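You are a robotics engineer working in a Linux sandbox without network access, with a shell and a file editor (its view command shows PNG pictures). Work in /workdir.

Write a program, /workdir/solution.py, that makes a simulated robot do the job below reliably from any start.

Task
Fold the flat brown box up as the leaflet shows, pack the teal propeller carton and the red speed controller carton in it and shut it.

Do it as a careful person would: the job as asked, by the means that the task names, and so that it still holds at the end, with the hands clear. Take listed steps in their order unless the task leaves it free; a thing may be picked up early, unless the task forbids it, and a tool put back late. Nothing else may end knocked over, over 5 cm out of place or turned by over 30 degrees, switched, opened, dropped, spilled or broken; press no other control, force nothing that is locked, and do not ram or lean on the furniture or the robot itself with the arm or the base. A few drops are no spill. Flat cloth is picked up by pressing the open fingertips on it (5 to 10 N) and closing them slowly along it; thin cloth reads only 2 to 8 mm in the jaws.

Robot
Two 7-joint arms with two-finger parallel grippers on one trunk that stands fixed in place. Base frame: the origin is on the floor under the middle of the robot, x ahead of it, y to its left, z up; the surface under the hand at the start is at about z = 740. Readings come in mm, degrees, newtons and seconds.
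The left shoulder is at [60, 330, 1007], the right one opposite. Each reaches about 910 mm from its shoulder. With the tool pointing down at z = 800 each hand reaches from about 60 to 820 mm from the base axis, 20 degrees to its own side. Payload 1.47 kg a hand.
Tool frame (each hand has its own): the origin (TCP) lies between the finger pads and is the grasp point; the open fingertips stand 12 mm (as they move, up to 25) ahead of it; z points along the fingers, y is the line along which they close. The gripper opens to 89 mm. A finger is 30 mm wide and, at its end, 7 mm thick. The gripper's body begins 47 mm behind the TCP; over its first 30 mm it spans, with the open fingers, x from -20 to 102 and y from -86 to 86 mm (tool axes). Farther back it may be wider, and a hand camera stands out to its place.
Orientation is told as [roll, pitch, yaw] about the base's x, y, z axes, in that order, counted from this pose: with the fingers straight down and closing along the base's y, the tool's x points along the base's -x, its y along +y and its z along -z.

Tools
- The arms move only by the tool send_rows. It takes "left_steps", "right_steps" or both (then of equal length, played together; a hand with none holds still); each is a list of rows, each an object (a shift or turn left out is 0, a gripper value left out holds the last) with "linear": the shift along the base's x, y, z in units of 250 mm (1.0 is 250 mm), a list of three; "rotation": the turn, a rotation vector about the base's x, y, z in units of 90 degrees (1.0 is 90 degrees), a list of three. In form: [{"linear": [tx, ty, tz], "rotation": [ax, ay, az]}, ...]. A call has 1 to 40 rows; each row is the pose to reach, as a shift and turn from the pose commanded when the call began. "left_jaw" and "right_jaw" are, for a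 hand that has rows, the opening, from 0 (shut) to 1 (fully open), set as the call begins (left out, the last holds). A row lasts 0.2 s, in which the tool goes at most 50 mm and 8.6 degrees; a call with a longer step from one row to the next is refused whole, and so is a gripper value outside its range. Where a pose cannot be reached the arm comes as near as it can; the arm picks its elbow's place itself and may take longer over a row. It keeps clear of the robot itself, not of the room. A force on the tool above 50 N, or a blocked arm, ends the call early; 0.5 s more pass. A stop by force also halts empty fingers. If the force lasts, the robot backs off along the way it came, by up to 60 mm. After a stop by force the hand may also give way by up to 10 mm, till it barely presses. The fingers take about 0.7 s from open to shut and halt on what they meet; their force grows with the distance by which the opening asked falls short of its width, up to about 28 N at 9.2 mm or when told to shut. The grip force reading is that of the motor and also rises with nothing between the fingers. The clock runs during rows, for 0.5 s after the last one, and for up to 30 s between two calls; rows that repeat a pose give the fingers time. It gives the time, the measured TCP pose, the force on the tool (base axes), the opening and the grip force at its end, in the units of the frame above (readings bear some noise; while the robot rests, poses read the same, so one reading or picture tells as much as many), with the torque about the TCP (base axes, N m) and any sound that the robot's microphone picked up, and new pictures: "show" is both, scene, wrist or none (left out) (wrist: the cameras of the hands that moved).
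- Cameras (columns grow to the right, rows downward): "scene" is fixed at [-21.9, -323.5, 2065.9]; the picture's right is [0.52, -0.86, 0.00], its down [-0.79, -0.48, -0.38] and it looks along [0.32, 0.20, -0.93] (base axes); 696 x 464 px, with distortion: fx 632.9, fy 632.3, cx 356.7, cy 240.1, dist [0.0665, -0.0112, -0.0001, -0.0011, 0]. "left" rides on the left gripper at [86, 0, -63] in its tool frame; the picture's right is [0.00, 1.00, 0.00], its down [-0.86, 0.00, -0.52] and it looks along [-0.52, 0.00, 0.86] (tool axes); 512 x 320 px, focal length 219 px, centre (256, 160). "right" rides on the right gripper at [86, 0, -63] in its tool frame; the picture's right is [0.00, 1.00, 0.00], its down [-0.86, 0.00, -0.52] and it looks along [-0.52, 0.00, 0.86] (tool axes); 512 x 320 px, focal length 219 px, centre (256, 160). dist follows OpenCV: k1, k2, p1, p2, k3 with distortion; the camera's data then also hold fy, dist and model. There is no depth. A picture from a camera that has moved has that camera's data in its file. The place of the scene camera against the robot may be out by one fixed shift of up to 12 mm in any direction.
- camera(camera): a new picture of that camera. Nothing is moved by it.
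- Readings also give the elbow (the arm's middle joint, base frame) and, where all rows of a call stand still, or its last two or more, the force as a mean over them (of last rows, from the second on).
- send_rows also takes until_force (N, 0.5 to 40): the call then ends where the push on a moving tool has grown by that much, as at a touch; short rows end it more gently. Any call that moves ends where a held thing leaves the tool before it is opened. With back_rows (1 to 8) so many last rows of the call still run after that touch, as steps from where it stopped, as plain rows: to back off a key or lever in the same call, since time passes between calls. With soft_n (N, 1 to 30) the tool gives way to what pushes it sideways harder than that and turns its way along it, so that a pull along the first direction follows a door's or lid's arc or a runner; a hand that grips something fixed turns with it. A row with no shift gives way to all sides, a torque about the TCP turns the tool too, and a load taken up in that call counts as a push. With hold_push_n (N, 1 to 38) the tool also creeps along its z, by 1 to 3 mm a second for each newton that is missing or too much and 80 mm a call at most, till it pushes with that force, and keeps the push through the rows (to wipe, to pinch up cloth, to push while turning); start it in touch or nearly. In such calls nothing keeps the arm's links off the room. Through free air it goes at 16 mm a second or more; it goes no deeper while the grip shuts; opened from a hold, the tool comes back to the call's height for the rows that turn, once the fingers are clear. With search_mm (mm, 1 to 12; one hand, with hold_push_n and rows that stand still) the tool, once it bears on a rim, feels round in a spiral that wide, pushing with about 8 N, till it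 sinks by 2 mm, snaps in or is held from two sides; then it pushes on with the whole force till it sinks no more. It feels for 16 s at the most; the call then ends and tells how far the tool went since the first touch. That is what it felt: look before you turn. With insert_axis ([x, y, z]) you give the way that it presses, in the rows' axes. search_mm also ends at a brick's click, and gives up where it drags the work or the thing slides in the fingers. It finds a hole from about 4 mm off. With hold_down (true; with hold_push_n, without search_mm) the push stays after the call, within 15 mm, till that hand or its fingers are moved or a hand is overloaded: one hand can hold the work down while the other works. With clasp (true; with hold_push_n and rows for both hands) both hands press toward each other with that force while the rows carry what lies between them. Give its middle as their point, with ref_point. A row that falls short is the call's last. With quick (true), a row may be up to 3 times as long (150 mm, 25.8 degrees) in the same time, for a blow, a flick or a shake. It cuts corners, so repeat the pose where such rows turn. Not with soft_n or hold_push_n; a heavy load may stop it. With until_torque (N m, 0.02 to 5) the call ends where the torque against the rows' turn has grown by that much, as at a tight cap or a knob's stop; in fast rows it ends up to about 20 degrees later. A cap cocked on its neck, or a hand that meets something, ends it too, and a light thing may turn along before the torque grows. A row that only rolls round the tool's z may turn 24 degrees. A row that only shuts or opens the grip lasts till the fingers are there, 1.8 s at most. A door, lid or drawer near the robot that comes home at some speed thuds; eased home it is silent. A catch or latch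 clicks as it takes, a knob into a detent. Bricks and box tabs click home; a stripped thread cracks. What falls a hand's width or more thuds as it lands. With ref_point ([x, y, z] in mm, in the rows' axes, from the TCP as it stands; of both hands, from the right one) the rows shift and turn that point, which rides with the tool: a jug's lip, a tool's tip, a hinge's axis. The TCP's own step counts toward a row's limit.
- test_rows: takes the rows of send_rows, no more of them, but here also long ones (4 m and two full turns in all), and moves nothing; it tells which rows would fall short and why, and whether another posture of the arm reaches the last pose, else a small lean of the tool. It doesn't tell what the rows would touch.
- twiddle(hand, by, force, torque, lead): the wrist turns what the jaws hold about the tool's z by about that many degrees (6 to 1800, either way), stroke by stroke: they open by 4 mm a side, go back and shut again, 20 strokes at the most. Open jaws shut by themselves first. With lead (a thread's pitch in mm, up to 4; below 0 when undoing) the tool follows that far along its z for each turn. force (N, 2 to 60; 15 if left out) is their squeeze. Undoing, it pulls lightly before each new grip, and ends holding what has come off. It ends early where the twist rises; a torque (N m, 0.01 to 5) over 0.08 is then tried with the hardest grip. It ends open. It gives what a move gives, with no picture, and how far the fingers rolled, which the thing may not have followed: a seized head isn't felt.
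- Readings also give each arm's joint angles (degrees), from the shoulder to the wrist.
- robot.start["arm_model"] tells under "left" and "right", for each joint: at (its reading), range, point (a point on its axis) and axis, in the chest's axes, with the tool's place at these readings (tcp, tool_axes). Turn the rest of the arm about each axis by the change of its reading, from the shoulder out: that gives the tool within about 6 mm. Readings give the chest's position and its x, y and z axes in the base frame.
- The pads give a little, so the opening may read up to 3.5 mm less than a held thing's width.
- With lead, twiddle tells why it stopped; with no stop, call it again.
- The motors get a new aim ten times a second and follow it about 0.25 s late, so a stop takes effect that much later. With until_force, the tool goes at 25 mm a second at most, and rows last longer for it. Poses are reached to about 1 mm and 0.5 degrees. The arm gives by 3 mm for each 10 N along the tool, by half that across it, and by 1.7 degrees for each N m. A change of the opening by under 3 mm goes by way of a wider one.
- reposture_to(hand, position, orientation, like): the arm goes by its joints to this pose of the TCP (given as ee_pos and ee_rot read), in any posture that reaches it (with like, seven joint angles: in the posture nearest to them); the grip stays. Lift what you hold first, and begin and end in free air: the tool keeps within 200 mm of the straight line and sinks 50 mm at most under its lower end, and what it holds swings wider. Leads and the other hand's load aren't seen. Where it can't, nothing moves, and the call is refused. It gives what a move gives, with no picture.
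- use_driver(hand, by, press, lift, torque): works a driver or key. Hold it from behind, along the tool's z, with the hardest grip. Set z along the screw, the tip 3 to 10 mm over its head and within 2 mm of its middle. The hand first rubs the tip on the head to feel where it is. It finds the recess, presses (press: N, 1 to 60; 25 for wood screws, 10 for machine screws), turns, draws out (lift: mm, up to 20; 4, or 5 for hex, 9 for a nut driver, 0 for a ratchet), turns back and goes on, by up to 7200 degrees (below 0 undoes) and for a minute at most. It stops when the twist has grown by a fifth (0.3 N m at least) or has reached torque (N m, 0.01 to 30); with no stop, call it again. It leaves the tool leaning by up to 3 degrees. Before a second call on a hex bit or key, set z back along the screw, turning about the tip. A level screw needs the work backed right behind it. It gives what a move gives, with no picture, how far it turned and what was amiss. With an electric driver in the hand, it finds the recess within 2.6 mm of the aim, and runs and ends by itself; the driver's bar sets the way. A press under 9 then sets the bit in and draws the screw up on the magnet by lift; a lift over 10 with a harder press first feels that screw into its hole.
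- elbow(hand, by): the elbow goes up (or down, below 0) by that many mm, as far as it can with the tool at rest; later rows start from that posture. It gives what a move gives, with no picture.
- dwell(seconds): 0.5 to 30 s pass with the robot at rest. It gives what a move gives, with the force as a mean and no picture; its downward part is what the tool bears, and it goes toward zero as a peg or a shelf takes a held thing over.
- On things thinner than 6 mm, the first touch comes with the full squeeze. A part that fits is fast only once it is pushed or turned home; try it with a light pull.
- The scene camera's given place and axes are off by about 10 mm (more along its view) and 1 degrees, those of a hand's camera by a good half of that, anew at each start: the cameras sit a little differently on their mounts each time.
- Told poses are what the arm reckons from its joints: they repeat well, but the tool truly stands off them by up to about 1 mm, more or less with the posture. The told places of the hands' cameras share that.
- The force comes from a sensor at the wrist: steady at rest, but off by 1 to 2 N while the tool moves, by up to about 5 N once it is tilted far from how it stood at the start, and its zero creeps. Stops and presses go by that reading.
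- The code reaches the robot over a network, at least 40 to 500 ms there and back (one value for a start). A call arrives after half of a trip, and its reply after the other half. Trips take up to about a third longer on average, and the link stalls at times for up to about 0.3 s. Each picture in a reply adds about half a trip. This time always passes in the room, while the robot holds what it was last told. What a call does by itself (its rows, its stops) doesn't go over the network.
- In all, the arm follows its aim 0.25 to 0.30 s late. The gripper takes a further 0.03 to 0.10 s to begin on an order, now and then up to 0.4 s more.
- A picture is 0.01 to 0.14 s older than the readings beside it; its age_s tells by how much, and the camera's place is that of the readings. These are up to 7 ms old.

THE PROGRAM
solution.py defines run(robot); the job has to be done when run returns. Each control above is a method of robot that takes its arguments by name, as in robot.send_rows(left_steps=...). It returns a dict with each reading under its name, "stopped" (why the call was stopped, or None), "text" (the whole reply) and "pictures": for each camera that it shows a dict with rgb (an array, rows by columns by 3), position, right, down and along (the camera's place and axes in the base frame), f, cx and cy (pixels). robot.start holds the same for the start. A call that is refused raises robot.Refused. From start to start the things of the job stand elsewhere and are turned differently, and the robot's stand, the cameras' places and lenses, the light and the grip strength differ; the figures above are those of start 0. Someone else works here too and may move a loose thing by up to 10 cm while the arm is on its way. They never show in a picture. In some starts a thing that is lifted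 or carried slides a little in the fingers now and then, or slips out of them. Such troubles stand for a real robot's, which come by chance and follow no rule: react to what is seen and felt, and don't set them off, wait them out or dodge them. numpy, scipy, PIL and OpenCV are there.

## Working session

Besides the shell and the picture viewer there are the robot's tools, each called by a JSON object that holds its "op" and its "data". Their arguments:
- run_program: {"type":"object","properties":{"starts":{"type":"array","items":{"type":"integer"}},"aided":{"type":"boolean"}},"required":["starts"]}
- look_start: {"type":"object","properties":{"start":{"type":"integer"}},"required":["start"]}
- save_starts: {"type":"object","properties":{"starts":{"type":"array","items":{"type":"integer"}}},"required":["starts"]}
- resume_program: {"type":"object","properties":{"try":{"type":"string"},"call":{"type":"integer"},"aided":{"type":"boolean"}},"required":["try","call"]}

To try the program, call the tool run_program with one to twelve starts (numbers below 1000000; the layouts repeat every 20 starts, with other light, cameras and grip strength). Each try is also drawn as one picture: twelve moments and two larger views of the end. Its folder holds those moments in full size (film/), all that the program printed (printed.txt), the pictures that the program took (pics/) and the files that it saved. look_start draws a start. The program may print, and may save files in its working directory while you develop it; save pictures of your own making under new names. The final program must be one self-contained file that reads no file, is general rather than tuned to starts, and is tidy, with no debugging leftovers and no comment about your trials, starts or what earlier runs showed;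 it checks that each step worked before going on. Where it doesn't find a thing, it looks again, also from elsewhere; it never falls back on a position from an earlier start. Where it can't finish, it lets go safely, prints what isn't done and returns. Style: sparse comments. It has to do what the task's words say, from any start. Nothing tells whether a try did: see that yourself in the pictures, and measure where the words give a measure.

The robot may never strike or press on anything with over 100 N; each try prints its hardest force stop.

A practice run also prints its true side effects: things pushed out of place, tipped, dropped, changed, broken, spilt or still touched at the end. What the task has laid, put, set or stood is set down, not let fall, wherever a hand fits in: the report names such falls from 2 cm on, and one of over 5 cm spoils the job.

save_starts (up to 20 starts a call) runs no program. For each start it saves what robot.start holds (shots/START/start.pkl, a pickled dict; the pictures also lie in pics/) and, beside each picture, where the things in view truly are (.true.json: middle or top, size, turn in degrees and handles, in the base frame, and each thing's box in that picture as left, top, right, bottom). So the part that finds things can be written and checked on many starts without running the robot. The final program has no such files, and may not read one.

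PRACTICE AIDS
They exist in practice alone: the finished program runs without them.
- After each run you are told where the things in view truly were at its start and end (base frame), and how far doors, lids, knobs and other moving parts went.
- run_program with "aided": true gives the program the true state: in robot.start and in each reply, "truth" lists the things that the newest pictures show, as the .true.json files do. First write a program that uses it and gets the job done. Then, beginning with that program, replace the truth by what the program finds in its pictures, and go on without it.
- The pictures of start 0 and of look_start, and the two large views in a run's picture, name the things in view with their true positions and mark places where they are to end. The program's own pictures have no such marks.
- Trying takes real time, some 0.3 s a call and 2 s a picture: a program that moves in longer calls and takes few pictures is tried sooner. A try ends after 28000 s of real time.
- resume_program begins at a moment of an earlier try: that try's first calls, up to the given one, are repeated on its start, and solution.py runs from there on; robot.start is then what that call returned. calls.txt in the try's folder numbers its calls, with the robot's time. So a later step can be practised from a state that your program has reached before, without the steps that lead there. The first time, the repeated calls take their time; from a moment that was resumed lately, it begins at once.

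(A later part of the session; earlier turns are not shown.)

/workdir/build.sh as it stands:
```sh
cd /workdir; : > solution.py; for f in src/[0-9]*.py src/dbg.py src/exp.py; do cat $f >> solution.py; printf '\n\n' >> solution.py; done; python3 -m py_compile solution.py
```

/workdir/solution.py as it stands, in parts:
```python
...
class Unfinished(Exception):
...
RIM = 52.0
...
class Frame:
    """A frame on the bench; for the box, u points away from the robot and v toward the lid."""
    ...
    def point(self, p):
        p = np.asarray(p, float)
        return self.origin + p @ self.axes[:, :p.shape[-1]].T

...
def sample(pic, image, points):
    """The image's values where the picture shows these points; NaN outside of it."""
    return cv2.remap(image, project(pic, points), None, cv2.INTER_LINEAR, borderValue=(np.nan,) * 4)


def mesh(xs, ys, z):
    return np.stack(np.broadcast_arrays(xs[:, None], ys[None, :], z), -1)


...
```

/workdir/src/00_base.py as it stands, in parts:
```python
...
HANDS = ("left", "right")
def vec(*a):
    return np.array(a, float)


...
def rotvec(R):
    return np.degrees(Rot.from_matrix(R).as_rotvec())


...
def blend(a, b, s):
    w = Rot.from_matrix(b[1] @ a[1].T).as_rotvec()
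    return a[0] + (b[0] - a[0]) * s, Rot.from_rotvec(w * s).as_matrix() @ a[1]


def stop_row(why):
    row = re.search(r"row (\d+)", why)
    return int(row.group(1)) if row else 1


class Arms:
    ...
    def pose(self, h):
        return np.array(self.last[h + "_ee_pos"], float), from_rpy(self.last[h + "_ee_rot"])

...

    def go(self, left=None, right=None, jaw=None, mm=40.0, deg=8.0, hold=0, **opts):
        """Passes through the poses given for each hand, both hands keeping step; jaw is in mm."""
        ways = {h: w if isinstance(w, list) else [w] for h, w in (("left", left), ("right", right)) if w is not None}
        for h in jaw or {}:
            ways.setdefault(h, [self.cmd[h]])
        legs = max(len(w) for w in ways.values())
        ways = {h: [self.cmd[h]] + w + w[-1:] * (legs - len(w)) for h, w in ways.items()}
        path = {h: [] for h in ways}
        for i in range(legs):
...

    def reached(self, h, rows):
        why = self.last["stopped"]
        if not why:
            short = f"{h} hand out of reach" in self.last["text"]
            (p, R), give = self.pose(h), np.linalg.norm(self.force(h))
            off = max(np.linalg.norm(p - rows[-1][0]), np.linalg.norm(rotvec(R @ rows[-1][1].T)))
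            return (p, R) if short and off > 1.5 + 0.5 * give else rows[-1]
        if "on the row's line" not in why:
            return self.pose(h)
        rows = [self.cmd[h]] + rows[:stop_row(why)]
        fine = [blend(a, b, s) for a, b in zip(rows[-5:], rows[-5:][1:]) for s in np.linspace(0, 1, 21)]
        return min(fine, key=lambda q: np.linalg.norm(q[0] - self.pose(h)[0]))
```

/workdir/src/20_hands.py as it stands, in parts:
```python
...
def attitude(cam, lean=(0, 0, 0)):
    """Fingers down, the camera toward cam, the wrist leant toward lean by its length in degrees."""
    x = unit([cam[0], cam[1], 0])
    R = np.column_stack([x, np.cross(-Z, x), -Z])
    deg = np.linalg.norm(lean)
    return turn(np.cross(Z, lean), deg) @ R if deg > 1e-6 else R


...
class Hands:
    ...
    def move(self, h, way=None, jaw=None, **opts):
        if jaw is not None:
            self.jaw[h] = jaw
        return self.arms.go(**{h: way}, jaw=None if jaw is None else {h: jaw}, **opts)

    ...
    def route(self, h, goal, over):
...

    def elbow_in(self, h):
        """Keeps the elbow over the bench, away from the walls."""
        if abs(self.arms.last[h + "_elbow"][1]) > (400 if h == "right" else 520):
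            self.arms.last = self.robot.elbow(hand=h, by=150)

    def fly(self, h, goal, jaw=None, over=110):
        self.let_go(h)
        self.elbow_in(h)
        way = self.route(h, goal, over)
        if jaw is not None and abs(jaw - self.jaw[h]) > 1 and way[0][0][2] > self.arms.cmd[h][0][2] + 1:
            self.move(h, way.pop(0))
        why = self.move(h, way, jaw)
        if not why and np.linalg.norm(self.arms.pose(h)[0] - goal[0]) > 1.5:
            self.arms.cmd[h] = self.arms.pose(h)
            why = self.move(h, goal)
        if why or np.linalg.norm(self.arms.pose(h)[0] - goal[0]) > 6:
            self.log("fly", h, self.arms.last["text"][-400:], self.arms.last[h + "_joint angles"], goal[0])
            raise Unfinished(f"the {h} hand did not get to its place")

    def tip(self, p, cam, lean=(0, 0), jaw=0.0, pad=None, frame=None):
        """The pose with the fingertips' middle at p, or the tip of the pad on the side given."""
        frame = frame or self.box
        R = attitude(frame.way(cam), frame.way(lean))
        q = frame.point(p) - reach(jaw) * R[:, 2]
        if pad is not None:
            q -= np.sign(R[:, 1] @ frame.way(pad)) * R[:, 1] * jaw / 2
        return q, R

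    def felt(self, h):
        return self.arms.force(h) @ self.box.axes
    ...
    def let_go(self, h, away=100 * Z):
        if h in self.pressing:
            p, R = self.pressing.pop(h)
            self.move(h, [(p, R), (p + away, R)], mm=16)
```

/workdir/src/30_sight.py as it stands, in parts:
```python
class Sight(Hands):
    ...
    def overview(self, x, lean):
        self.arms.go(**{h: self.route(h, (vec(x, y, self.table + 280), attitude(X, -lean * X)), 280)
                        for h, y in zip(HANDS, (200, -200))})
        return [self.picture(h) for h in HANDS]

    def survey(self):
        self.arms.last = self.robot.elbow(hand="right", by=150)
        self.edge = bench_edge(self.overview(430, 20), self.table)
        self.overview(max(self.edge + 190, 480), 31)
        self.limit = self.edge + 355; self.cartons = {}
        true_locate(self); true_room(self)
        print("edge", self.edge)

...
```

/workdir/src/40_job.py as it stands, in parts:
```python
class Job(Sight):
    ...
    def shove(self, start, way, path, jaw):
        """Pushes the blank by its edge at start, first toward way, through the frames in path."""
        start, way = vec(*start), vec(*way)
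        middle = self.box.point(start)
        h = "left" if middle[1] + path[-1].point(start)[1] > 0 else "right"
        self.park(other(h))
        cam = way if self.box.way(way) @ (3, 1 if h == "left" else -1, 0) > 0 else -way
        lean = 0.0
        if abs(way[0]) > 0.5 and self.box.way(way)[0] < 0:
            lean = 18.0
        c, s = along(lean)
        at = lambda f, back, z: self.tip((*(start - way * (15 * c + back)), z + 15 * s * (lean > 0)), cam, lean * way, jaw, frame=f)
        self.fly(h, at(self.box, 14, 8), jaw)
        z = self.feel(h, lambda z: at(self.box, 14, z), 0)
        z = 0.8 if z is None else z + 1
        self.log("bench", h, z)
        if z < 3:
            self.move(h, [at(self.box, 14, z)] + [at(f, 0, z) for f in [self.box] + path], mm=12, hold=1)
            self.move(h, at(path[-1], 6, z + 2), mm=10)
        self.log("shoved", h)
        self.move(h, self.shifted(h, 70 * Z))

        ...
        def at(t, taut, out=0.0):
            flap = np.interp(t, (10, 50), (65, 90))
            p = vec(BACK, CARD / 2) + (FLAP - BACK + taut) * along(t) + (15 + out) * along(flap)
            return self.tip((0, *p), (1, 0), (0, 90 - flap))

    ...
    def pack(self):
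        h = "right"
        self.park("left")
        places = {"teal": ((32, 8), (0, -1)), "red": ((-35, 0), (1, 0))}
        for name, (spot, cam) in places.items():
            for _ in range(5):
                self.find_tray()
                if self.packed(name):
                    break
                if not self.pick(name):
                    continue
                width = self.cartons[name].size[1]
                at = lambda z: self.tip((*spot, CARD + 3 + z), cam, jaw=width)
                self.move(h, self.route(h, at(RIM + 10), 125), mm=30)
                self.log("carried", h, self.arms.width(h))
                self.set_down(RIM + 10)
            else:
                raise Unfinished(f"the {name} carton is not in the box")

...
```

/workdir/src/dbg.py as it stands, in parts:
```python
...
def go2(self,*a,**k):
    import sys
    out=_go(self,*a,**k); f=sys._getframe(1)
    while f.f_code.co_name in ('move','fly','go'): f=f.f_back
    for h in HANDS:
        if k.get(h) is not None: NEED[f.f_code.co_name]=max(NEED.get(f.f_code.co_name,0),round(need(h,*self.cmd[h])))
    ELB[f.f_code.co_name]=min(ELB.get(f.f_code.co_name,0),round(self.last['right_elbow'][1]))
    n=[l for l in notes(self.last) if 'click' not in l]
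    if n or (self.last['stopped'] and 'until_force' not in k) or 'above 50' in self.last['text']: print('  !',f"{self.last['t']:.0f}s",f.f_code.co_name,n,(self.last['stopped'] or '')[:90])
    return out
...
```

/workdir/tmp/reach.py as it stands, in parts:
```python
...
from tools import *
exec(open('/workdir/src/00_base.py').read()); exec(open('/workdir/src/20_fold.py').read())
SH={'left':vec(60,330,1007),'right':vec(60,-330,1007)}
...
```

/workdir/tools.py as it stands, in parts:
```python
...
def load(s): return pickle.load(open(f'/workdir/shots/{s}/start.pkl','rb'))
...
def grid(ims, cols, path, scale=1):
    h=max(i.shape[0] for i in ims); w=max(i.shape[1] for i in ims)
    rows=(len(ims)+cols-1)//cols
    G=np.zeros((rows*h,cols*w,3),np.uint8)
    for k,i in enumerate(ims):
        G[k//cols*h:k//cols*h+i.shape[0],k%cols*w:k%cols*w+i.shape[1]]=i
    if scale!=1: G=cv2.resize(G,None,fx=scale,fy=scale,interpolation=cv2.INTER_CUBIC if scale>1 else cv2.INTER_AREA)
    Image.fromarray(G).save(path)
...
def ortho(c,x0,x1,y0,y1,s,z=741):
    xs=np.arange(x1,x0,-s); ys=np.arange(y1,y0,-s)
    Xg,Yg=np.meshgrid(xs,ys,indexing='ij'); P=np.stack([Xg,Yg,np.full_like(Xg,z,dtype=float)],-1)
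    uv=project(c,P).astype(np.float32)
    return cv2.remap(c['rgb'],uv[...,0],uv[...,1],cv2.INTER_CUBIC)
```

```bash
cd /workdir; cut -c1-330 runs/048_start34/log.txt | grep -v "^ *~\|^  File" ; echo; cut -c1-250 runs/048_start30/log.txt | tail -8; for s in 27 35; do echo == $s; grep -E "eased|hold|preload|arc|!|edge|place|square|^\{" runs/048_start$s/log.txt | grep -v wedge | cut -c1-150 | head -$([ $s = 27 ] && echo 70 || echo 12); tail -1 runs/048_start$s/log.txt; done
```

```text
edge 225.0
place [385.  95. 740.]
23s gripped r 25.9  [13.5 -316.1 3.0] F [-0.5 -1.2 5.9]  box [0.0 0.0] 0 
38s gripped r 49.2  [-12.4 -282.0 3.3] F [-0.1 -0.1 0.3]  box [0.0 0.0] 0 
41s down r 49.2 stopped [18.0 -356.3 10.3] F [0.1 -0.1 -0.2]  box [0.0 0.0] 0 
56s gripped r 39.6  [-174.5 -212.1 3.3] F [-0.1 -0.3 0.1]  box [0.0 0.0] 0 
60s down r 39.6 stopped [-157.5 -344.5 3.2] F [0.1 -0.3 1.2]  box [0.0 0.0] 0 
square -9.0 -83.0 24.0 [np.float64(-45.606297876822), np.float64(77.22816833206963)]
70s bench l 1.4  [164.7 -90.5 5.0] F [-1.2 0.9 3.5]  box [0.0 0.0] 0 
74s shoved l  [105.9 -110.7 8.2] F [-0.1 -0.4 -0.2]  box [-35.2 6.9] -8 
square 26.0 -75.0 15.999999999999996 [np.float64(1.1926379764700528), np.float64(84.4351194332038)]
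  ! 81s shove ["left hand out of reach, approached as far as the arm can: row 6 (row 6: the arm would meet the robot's body; short by 26.0 mm and 3.0 degrees)"] 
  ! 81s shove ["left hand out of reach, approached as far as the arm can: row 1 (row 1: the arm would meet the robot's body; short by 31.0 mm and 2.0 degrees)"] 
81s fly l  -0.1, 179.8]
right_wrist_force: [0.1, -0.2, 0.1]
right_wrist_torque: [0.03, 0.02, 0.0]
right_width: 88.8
right_gripper_force: 0.1
right_joint angles: [-27.4, -22.1, 46.7, 143.7, 20.0, 53.6, 5.1]
right_elbow: [8.9, -260.9, 1292.0]
left joints allow a turn about the tool's z of: [0.0, -110.0]
chest position: [-0.2, -0.0, 1007.0]
chest axes: [[1.0, 0.0001, 0.0], [-0.0001, 1.0, 0.0], [0.0, 0.0, 1.0]] [30.5, -96.2, -16.3, 181.1, -19.5, 91.0, 42.2] [154.45310278 331.89060145 772.45863987]  [-115.9 173.7 125.7] F [-0.2 -0.2 -0.2]  box [0.0 0.0] 0 
   try: f(robot)
    Job(robot).work()
    self.square_up(place)
    self.shove((-np.sign(need[k]) * half, v), (np.sign(need[k]), 0), path, 0)
    self.fly(h, at(self.box, 14, 8), jaw)
    raise Unfinished(f"the {h} hand did not get to its place")
<run_path>.Unfinished: the left hand did not get to its place

{}{}

           ~~~~~~~~~~~~^^
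Refused: row 1 steps farther than a row can; nothing moved

{}{}
== 27
edge 318.0
place [478. 182. 740.]
square 24.0 40.0 27.999999999999993 [np.float64(66.25244065073014), np.float64(-75.52797131060879)]
square 52.0 43.0 14.000000000000002 [np.float64(73.77297060397012), np.float64(0.7125581328704129)]
square 0.0 39.0 0.9999999999999957 [np.float64(1.5707165793555191), np.float64(-3.699910164704079)]
square -2.0 -2.0 7.016709298534876e-15 [np.float64(-2.0), np.float64(-2.0)]
123s eased r 4  [0.7 14.5 2.9] F [-1.1 1.0 26.7]  box [1.0 -1.0] 0 
124s hold r  [0.7 14.5 3.0] F [-1.2 1.0 26.7]  box [1.0 -1.0] 0 
136s preload l -14.1 13.0 3  [110.1 -11.3 6.9] F [13.2 -0.1 0.0] sL=4 box [-3.0 -0.0] 1 
138s arc l 6 11.5  [109.2 -11.2 12.5] F [11.8 -0.3 -0.8] sL=11 box [-3.0 -0.0] 1 
140s arc l 15 12.1  [106.6 -11.5 20.2] F [12.7 0.0 0.0] sL=20 box [-3.0 -0.0] 1 
143s arc l 30 10.4  [100.4 -11.4 31.8] F [10.6 -0.2 2.7] sL=36 box [-4.0 -0.0] 1 
145s arc l 52 8.8  [88.2 -11.2 43.8] F [7.9 -1.5 5.1] sL=56 box [-4.0 -0.0] 1 
180s preload l -17.0 13.3 4  [-107.1 -10.5 2.7] F [-13.1 0.1 3.9]  box [7.0 0.1] -1 
181s arc l 6 10.6  [-105.8 -10.7 7.6] F [-10.6 0.1 -0.7] sR=6 box [7.0 0.1] -1 
184s arc l 15 11.5  [-103.8 -11.2 14.3] F [-12.1 -0.2 -0.8] sR=14 box [8.0 0.1] -1 
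186s arc l 30 13.3  [-97.9 -11.1 25.6] F [-13.8 -1.1 2.9] sR=29 box [9.0 0.2] -1 
188s arc l 52 15.1  [-84.4 -10.6 41.5] F [-12.2 -2.7 10.0] sR=53 box [10.0 0.2] -1 
268s eased l 3  [-0.2 -15.7 3.7] F [-1.5 -0.3 28.8]  box [0.0 0.0] 0 
270s hold l  [-0.1 -15.7 3.7] F [-1.8 -0.2 28.8]  box [0.0 0.0] 0 
331s eased r 4  [-0.0 38.5 3.0] F [-1.3 1.8 27.0]  box [1.0 -1.0] 0 
332s hold r  [-0.0 38.5 3.0] F [-1.4 1.8 26.9]  box [1.0 -1.0] 0 
345s preload l -8.6 12.8 1  [0.1 -157.7 3.3] F [1.0 -12.9 0.7]  box [0.0 0.0] 0 
347s arc l 6 12.6  [-0.1 -156.8 9.0] F [-0.1 -12.7 1.1] top=3 in=3 box [-0.0 1.0] 0 
349s arc l 15 12.4  [-0.1 -154.3 16.8] F [-0.6 -12.5 2.3] top=8 in=8 box [-0.0 1.0] 0 
351s arc l 30 12.7  [-0.1 -149.2 28.3] F [-0.8 -13.0 3.7] top=15 in=15 box [-0.0 2.0] 0 
354s arc l 65 12.9  [0.2 -127.4 47.6] F [-4.1 -8.5 11.0] top=12 in=55 box [-0.0 2.0] 0 
427s eased l 2  [1.9 30.1 3.6] F [-1.0 0.4 26.3]  box [0.0 0.0] 0 
429s hold l  [1.9 30.1 3.6] F [-0.9 0.5 26.2]  box [0.0 0.0] 0 
442s preload r -9.3 12.1 1  [0.8 287.7 2.7] F [-1.0 12.8 3.5]  box [0.0 0.0] 0 
443s arc r 6 10.9  [0.5 287.1 5.4] F [-0.3 11.7 0.2]  box [0.0 -1.0] 0 
445s arc r 15 11.9  [0.8 284.9 11.4] F [0.4 13.0 0.4] top=80 flap=2 box [1.0 -3.0] 0 
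447s arc r 30 13.6  [1.1 281.4 19.8] F [0.1 15.8 1.3] lid=3 flap=7 box [0.0 -5.0] 0 
449s arc r 55 11.6  [1.1 267.4 34.6] F [-1.7 10.8 7.3] lid=-0 flap=52 box [1.0 -5.0] 0 
505s eased l 4  [0.6 158.1 3.7] F [-0.5 0.2 26.2]  box [-1.0 1.0] 0 9
506s hold l  [0.6 158.1 3.7] F [-0.7 0.3 26.1]  box [-1.0 1.0] 0 9
516s preload r -10.8 12.1 1  [99.5 198.7 5.1] F [12.3 -1.7 0.2] wL=4 box [0.0 0.0] 0 9
518s arc r 6 10.8  [98.7 198.9 8.9] F [11.0 -1.2 0.0] wL=9 box [0.0 0.0] 0 9
520s arc r 15 11.5  [96.3 199.5 15.4] F [12.1 -1.4 0.1] wL=19 box [1.0 0.0] -1 9
522s arc r 30 10.5  [91.3 199.4 25.2] F [10.8 -0.0 2.7] wL=34 box [1.0 0.0] -1 9
524s arc r 52 9.6  [81.3 199.2 35.5] F [8.8 2.0 5.6] wL=55 box [1.0 0.0] -1 9
554s preload r -10.6 13.6 3  [-101.0 197.3 2.4] F [-13.9 1.5 4.2]  box [0.0 0.0] 0 9
555s arc r 6 11.7  [-100.3 197.9 5.7] F [-12.1 1.2 -0.2] wR=5 box [0.0 0.0] 0 9
558s arc r 15 12.1  [-98.3 197.7 11.9] F [-13.1 0.4 -0.6] wR=14 box [0.0 0.0] 1 9
560s arc r 30 13.4  [-94.1 197.9 21.4] F [-14.4 2.1 2.8] wR=28 box [0.0 0.0] 1 9
562s arc r 52 13.5  [-83.3 197.7 34.6] F [-11.9 4.0 8.5] wR=52 box [0.0 0.0] 1 9
690s eased l 4  [2.5 -80.9 49.3] F [-0.2 -0.2 27.2]  box [0.0 0.0] 0 
691s hold l  [2.5 -81.0 49.3] F [-0.2 -0.2 27.2]  box [0.0 0.0] 0 
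{'view': 627, 'stand_by': 631, 'ear': 626, 'pack': 613, 'set_down': 616}{'overview': -410, 'park': -477, 'view': -476, 'stand_by': -476}
{'view': 627, 'stand_by': 631, 'ear': 626, 'pack': 613, 'set_down': 616}{'overview': -410, 'park': -477, 'view': -476, 'stand_by': -476}
== 35
edge 272.0
place [432.  57. 740.]
square -91.0 0.0 23.000000000000004 [np.float64(-126.16580156403461), np.float64(-8.165000760273983)]
square 2.0 8.0 2.0 [np.float64(-1.140954703225077), np.float64(9.398693300930233)]
87s eased r 3  [1.1 -15.3 3.9] F [-1.2 -1.1 27.8]  box [0.0 0.0] 0 
88s hold r  [1.1 -15.3 3.9] F [-1.2 -1.3 27.7]  box [0.0 0.0] 0 
99s preload l -11.8 13.0 2  [112.6 10.8 6.5] F [13.5 -2.3 0.0] sR=4 box [-1.0 1.0] 1 
101s arc l 6 12.0  [111.8 11.0 11.4] F [12.7 -1.6 -0.7] sR=10 box [-1.0 1.0] 1 
103s arc l 15 12.2  [109.3 11.0 19.2] F [13.0 -1.6 0.5] sR=19 box [-1.0 1.0] 1 
106s arc l 30 10.8  [103.2 11.0 30.7] F [11.4 0.1 2.8] sR=35 box [-1.0 1.0] 1 
108s arc l 52 9.5  [91.2 10.8 43.1] F [8.8 0.7 5.5] sR=56 box [-1.0 1.0] 1 
139s preload l -11.7 12.5 3  [-111.2 9.8 2.7] F [-12.6 1.4 2.5]  box [2.0 -0.1] 0 
{}{}
```

```bash
cd /workdir; ls old | head -20; grep -il "drag" old/* runs/*/solution.py 2>/dev/null | head -20; python3 -c "
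from tools import *
import glob
ims=[]
for d in ['046_start0','046_start4','046_start5','047_start23','047_start29','048_start27','048_start34','048_start35']:
    S=pickle.load(open('runs/'+d+'/shots.pkl','rb'))
    k=(0,1) if d<'047' else (2,3)
    o=np.hstack([ortho(S[k[0]]['pic'],150,900,0,750,3,740),ortho(S[k[1]]['pic'],150,900,-750,0,3,740)]).copy()
    for y in range(-700,701,100): cv2.line(o,((750-y)//3,240),((750-y)//3,250),(0,255,255) if y%500 else (255,0,255),1)
    cv2.putText(o,d,(5,15),0,0.5,(0,255,255),1); ims.append(o)
grid(ims,3,'tmp/a.png')
"
```

```text
20_fold_v1.py
exp_lid.py
exp_work.py
runs/014_start13/solution.py
runs/015_start13/solution.py
runs/016_start13/solution.py
runs/017_start8/solution.py
```

View /workdir/tmp/a.png

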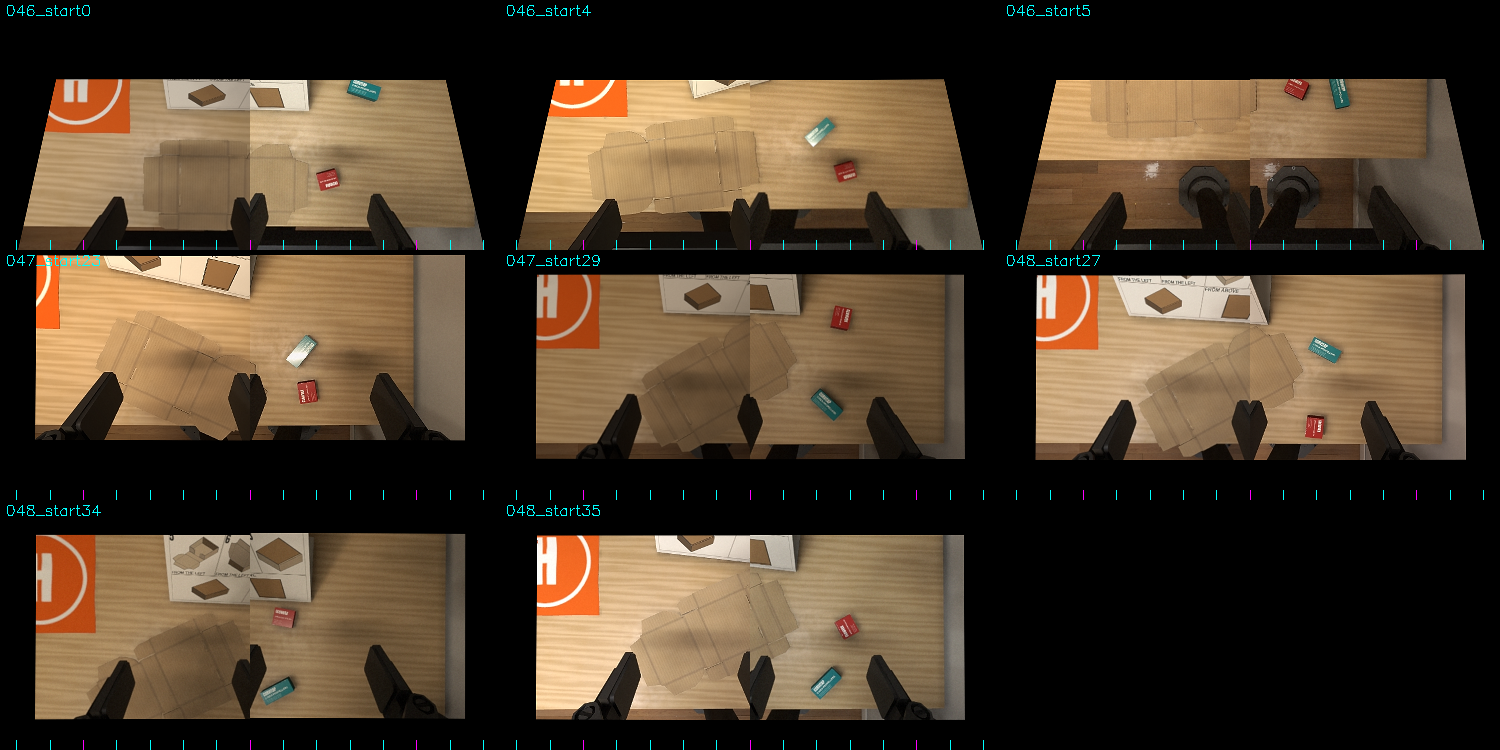

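```bash
cd /workdir; for d in runs/014_start13 runs/015_start13 runs/016_start13 runs/017_start8; do echo == $d; (cat $d/log.txt 2>/dev/null || cat $d/printed.txt) | head -8 | cut -c1-200; done; grep -n -A22 "def drag" runs/016_start13/solution.py | cut -c1-170 | head -40
```

```text
== runs/014_start13
22s dragged l  [3.6 0.4 2.6] F [2.1 -1.2 8.5]  [11.0 -4.0] -7 
38s hold r  [4.3 11.3 3.3] F [-2.8 7.9 23.8]  [3.7 -10.5] 0 
45s bench l 0.7 stopped [-128.4 -9.4 3.1] F [0.4 -0.1 0.2]  [0.7 -2.1] 0 
46s edge l 10.0 stopped [-128.3 -9.2 3.2] F [0.3 -0.1 0.3]  [0.7 -2.1] 0 
48s preload l  [-122.4 -9.9 3.5] F [0.1 -0.0 0.2]  [0.7 -2.1] 0 
51s pried l  [-104.9 -10.6 38.1] F [0.2 -0.1 0.3]  [0.7 -2.1] 0 
55s under l  [-128.8 -30.5 16.5] F [0.6 -0.4 0.7]  [10.7 -2.1] 0 
60s swept l  [-35.7 -30.6 25.4] F [0.1 -0.0 0.3]  [11.7 -2.2] 0 
== runs/015_start13
14s touch r stopped [0.4 11.9 4.9] F [0.6 -0.9 0.4]  [0.0 0.0] 0 
15s press r  [0.0 12.2 4.0] F [-0.6 -3.9 10.3]  [0.2 1.0] 0 
17s hold r  [3.8 6.3 3.0] F [-4.5 8.9 28.4]  [4.2 -4.8] 0 
30s bench l 1.0 stopped [-124.1 -9.8 3.3] F [0.2 -0.1 0.0]  [-0.2 -1.0] 0 
32s preload l -3.0 3.8  [-114.8 -10.3 3.1] F [-3.4 0.3 2.0]  [-0.2 -1.0] 0 
34s preload l -6.1 6.9  [-114.3 -10.6 2.6] F [-6.5 -0.9 4.0]  [-0.2 -1.0] 0 
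36s preload l -7.6 8.8  [-113.8 -10.6 2.7] F [-8.3 -0.6 5.5]  [0.6 -2.1] 0 
38s pried l  [-90.8 -10.7 38.7] F [0.1 -0.2 0.0]  [1.6 -2.3] 0 
== runs/016_start13
30s bench l 0.7 stopped [-124.4 -10.3 3.0] F [0.2 -0.0 0.2]  [0.0 0.0] 0 
32s preload l -3.0 2.9  [-115.0 -10.1 3.0] F [-2.9 0.1 1.1]  [0.0 0.0] 0 
34s preload l -6.7 7.0  [-114.0 -10.4 2.8] F [-7.0 -1.1 3.7]  [0.0 0.0] 0 
36s preload l -8.2 9.0  [-113.2 -10.7 2.7] F [-9.0 -0.9 4.9]  [0.8 -1.2] 0 
38s pried l 12  [-111.8 -11.4 9.9] F [-7.9 -2.2 -1.3] sR=9 [1.8 -1.3] 0 
40s pried l 30  [-101.2 -10.0 27.0] F [0.2 -0.1 0.1]  [1.8 -1.3] 0 
42s pried l 50  [-90.6 -9.6 38.6] F [-0.0 -0.1 -0.1]  [1.8 -1.3] 0 
45s under l  [-127.9 -29.7 17.6] F [0.7 -0.6 1.1]  [0.0 0.0] 0 
== runs/017_start8
22s dragged l  [4.5 0.3 2.7] F [2.4 -1.8 7.3]  [23.4 -4.4] 1 
Traceback (most recent call last):
  File "solution.py", line 347, in g
    try: f(robot)
         ~^^^^^^^
  File "solution.py", line 356, in run
    j.drag((440,170)); j.park('left'); true_locate(j)
                       ~~~~~~^^^^^^^^
302:    def drag(self, goal):
303-        h = "left"
304-        cam = (0, self.side_of(h))
305-        at = lambda z: self.tip((0, 0, z), cam, jaw=80)
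306-        self.fly(h, at(12), 80)
307-        self.move(h, at(-2), mm=2.5, until_force=3)
308-        self.move(h, self.arms.cmd[h], hold=2, hold_push_n=10)
309-        z = self.box.local(self.arms.pose(h)[0])[2] - reach(80)
310-        self.arms.cmd[h] = at(z)
311-        self.box = goal
312-        self.move(h, at(z), mm=15, deg=3, hold_push_n=10)
313-        self.log("dragged", h)
314-        self.arms.cmd[h] = self.arms.pose(h)
315-        self.let_go(h)
316-
317-
318-SHORT={'left side':'sL','right side':'sR','left front ear':'efL','right front ear':'efR','left back ear':'ebL','right back ear':'ebR','front wall':'fw','wall top':'to
319-def things(r): return {t['name'].replace('flat brown box ',''):t for t in r.get('truth',[])}
320-def angles(r):
321-    T=things(r); return ' '.join(f"{s}={T[k]['now']:.0f}" for k,s in SHORT.items() if k in T and abs(T[k]['now'])>=1)
322-def true_frame(r):
323-    T=things(r); b=T['flat brown box']; c=vec(*b['centre']); c[2]=740
324-    return Frame(c,turn(Z,b['yaw'])@Y)
```

```bash
cd /workdir; python3 - <<'E'
p='src/00_base.py'; s=open(p).read()
a=s.index("    def go(self"); b=s.index("    def reached")
s=s[:a]+'''    def steps(self, ways, mm, deg):
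        """Cuts the ways into rows of at most mm and deg, the hands keeping step."""
        ways = {h: [self.cmd[h]] + w for h, w in ways.items()}
        path = {h: [] for h in ways}
        for i in range(max(len(w) for w in ways.values()) - 1):
            n = max(max(np.linalg.norm(w[i + 1][0] - w[i][0]) / mm,
                        np.linalg.norm(rotvec(w[i + 1][1] @ w[i][1].T)) / deg) for w in ways.values())
            n = max(1, math.ceil(n - 1e-6))
            for h, w in ways.items():
                path[h] += [blend(w[i], w[i + 1], k / n) for k in range(1, n + 1)]
        return path

    def go(self, left=None, right=None, jaw=None, mm=40.0, deg=8.0, hold=0, **opts):
        """Passes through the poses given for each hand; jaw is in mm. Gives the reason if it is stopped."""
        ways = {h: w if isinstance(w, list) else [w] for h, w in (("left", left), ("right", right)) if w is not None}
        for h in jaw or {}:
            ways.setdefault(h, [self.cmd[h]])
        legs = max(len(w) for w in ways.values()) + hold
        ways = {h: w + w[-1:] * (legs - len(w)) for h, w in ways.items()}
        while any(ways.values()):
            path, n = self.steps(ways, mm, deg), 40
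            for h, p in path.items():
                n = min([n] + [k for k, q in enumerate(p) if np.linalg.norm(rotvec(q[1] @ self.cmd[h][1].T)) > 150])
            args = {h + "_steps": self.rows(h, p[:n]) for h, p in path.items()}
            args.update({h + "_jaw": float(np.clip(w / 89.0, 0, 1)) for h, w in (jaw or {}).items()})
            self.last = self.robot.send_rows(**args, **opts)
            for sounds in re.findall(r"heard: (.*)", self.last["text"]):
                self.heard += re.findall(r"\\w+", sounds)
            for h in path:
                self.cmd[h] = self.reached(h, path[h][:n])
            why = self.last["stopped"]
            if why and "left the tool" in why:
                n, why = max(1, stop_row(why) - 1), None
            if why:
                return why
            ways = {h: p[n:] for h, p in path.items()}

'''+s[b:]
open(p,'w').write(s)

p='src/20_hands.py'; s=open(p).read()
a=s.index("    def elbow_in"); b=s.index("    def tip")
s=s[:a]+'''    def elbow_in(self, h):
        """Keeps the elbow over the bench, away from the walls."""
        if abs(self.arms.last[h + "_elbow"][1]) > (370 if h == "right" else 520):
            self.arms.last = self.robot.elbow(hand=h, by=150)

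    def travel(self, h, way, jaw=None, mm=40.0):
        """Follows a route in stretches of a quarter turn at most, minding the elbow in between."""
        while way:
            n = 3 if len(way) == 3 else 2
            self.elbow_in(h)
            why = self.move(h, way[:n], jaw, mm=mm)
            if why:
                return why
            way = way[n:]

    def fly(self, h, goal, jaw=None, over=110):
        self.let_go(h)
        way = self.route(h, goal, over)
        if jaw is not None and abs(jaw - self.jaw[h]) > 1 and way[0][0][2] > self.arms.cmd[h][0][2] + 1:
            self.move(h, way.pop(0))
        why = self.travel(h, way, jaw)
        if not why and np.linalg.norm(self.arms.pose(h)[0] - goal[0]) > 1.5:
            self.arms.cmd[h] = self.arms.pose(h)
            why = self.move(h, goal)
        if why or np.linalg.norm(self.arms.pose(h)[0] - goal[0]) > 6:
            self.log("fly", h, self.arms.last[h + "_joint angles"], goal[0])
            raise Unfinished(f"the {h} hand did not get to its place")

'''+s[b:]
open(p,'w').write(s)

p='src/30_sight.py'; s=open(p).read()
s=s.replace('''        self.arms.go(**{h: self.route(h, (vec(x, y, self.table + 280), attitude(X, -lean * X)), 280)
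                        for h, y in zip(HANDS, (200, -200))})
''','''        for h, y in (("right", -200), ("left", 200)):
            self.travel(h, self.route(h, (vec(x, y, self.table + 280), attitude(X, -lean * X)), 280))
''').replace('''        self.arms.last = self.robot.elbow(hand="right", by=150)
''','')
open(p,'w').write(s)

p='src/40_job.py'; s=open(p).read()
s=s.replace('''        lean = 0.0
        if abs(way[0]) > 0.5 and self.box.way(way)[0] < 0:
            lean = 18.0
''','''        lean = 0.0
        if way[0] and (way[0] < 0 or middle[0] < 290):
            lean = 18.0 if way[0] < 0 else 25.0
''').replace("z + 15 * s * (lean > 0)","z + 15 * s")
s=s.replace("self.move(h, self.route(h, at(RIM + 10), 125), mm=30)","self.travel(h, self.route(h, at(RIM + 10), 125), mm=30)")
open(p,'w').write(s)
p='src/dbg.py'; s=open(p).read()
s=s.replace("in ('move','fly','go')","in ('move','fly','go','travel')")
open(p,'w').write(s)
E
sh build.sh
cat >> tools.py <<'E'
def tframe(sh):
    """true origin and v-axis of the box from a shot's truth, or None"""
    T={t['name'].replace('flat brown box ',''):t for t in sh['truth']}
    if 'flat brown box' not in T: return None
    b=T['flat brown box']; c=np.array(b['centre'][:2],float); a=np.radians(b['yaw']); v=np.array([-np.sin(a),np.cos(a)]); u=np.array([v[1],-v[0]])
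    P=np.array([c]+[T[k]['centre'][:2] for k in ('front wall','wall top','inner wall','back wall','lid','lid flap') if k in T],float)-c
    A=np.vstack([np.column_stack([np.ones(len(P)),P@v]),[0,57]]); k=np.linalg.lstsq(A,np.append(P@u,0),rcond=None)[0]
    v=v+k[1]*u; return np.append(c+k[0]*u,740),v/np.linalg.norm(v)
def shots(d): return pickle.load(open(f'/workdir/runs/{d}/shots.pkl','rb'))
E
python3 -c "
from tools import *
from solution import Frame,mesh,sample
rows=[]
for d,k in (('046_start0',10),('047_start29',None),('048_start27',None),('046_start4',7)):
    S=shots(d); k=k or max(i for i,s in enumerate(S) if s['stage']=='flat' and s['hand']=='right')-1
    sh=S[k]; f=Frame(*tframe(sh)); rgb=np.float32(sh['pic']['rgb'])+3
    P=f.point(mesh(np.arange(160.,-160,-1),np.arange(-200.,330),3.0))
    o=np.nan_to_num(sample(sh['pic'],rgb,P),nan=50); L=np.log(o)
    def hp(a,g): return np.repeat(np.clip(128+g*(cv2.GaussianBlur(a,(0,0),1.2)-cv2.GaussianBlur(a,(0,0),14)),0,255)[...,None],3,2).astype(np.uint8)
    rows+=[np.clip(o,0,255).astype(np.uint8),hp(L[...,0]+L[...,1],450),hp(L[...,0]*.5+L[...,1]*.5-0.7*L[...,2],2200)]
grid(rows,3,'tmp/a.png')
"
```

```text
(no output)
```

View /workdir/tmp/a.png

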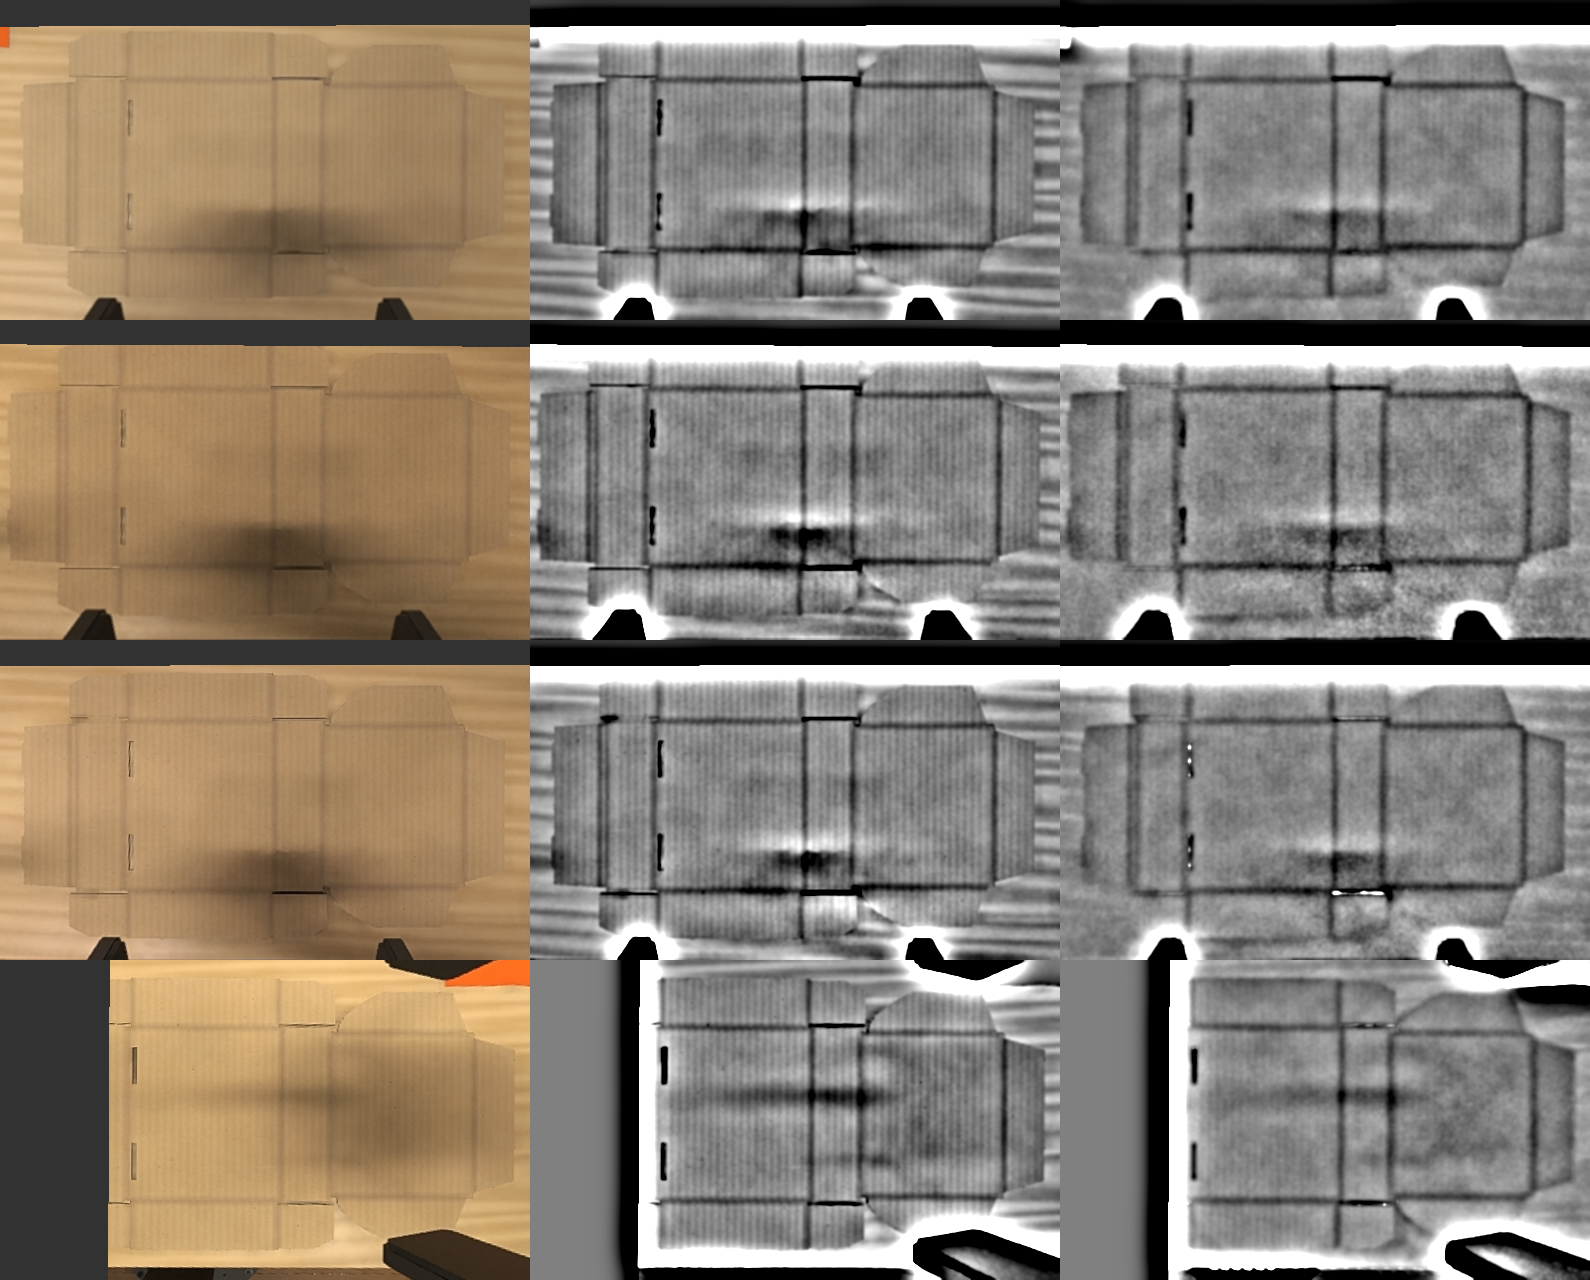

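```bash
cd /workdir; python3 -c "
from tools import *
from solution import Frame,mesh,sample
rows=[]
for d,st,h,n in (('048_start27','sides','left',0),('048_start27','ears','left',-1),('048_start27','open','right',1),('048_start35','open','right',0),('048_start35','open','left',-1)):
    S=[s for s in shots(d) if s['stage']==st and s['hand']==h]; sh=S[n]
    f=Frame(*tframe(sh)); rgb=np.float32(sh['pic']['rgb'])+3
    for z in (3.,51.):
        P=f.point(mesh(np.arange(150.,-150,-1),np.arange(-200.,330),z))
        o=np.nan_to_num(sample(sh['pic'],rgb,P),nan=50); L=np.log(o)
        def hp(a,g): return np.repeat(np.clip(128+g*(cv2.GaussianBlur(a,(0,0),1.2)-cv2.GaussianBlur(a,(0,0),14)),0,255)[...,None],3,2).astype(np.uint8)
        im=np.clip(o*1.25,0,255).astype(np.uint8)
        for u in (-86.5,86.5):
            for v in (-76.5,76.4): cv2.circle(im,(int(v+200),int(150-u)),1,(0,255,255),-1)
        rows+=[im]+([hp(L[...,0]*.5+L[...,1]*.5-0.7*L[...,2],1500)] if z==3 else [])
grid(rows,3,'tmp/a.png')
"
```

```text
(no output)
```

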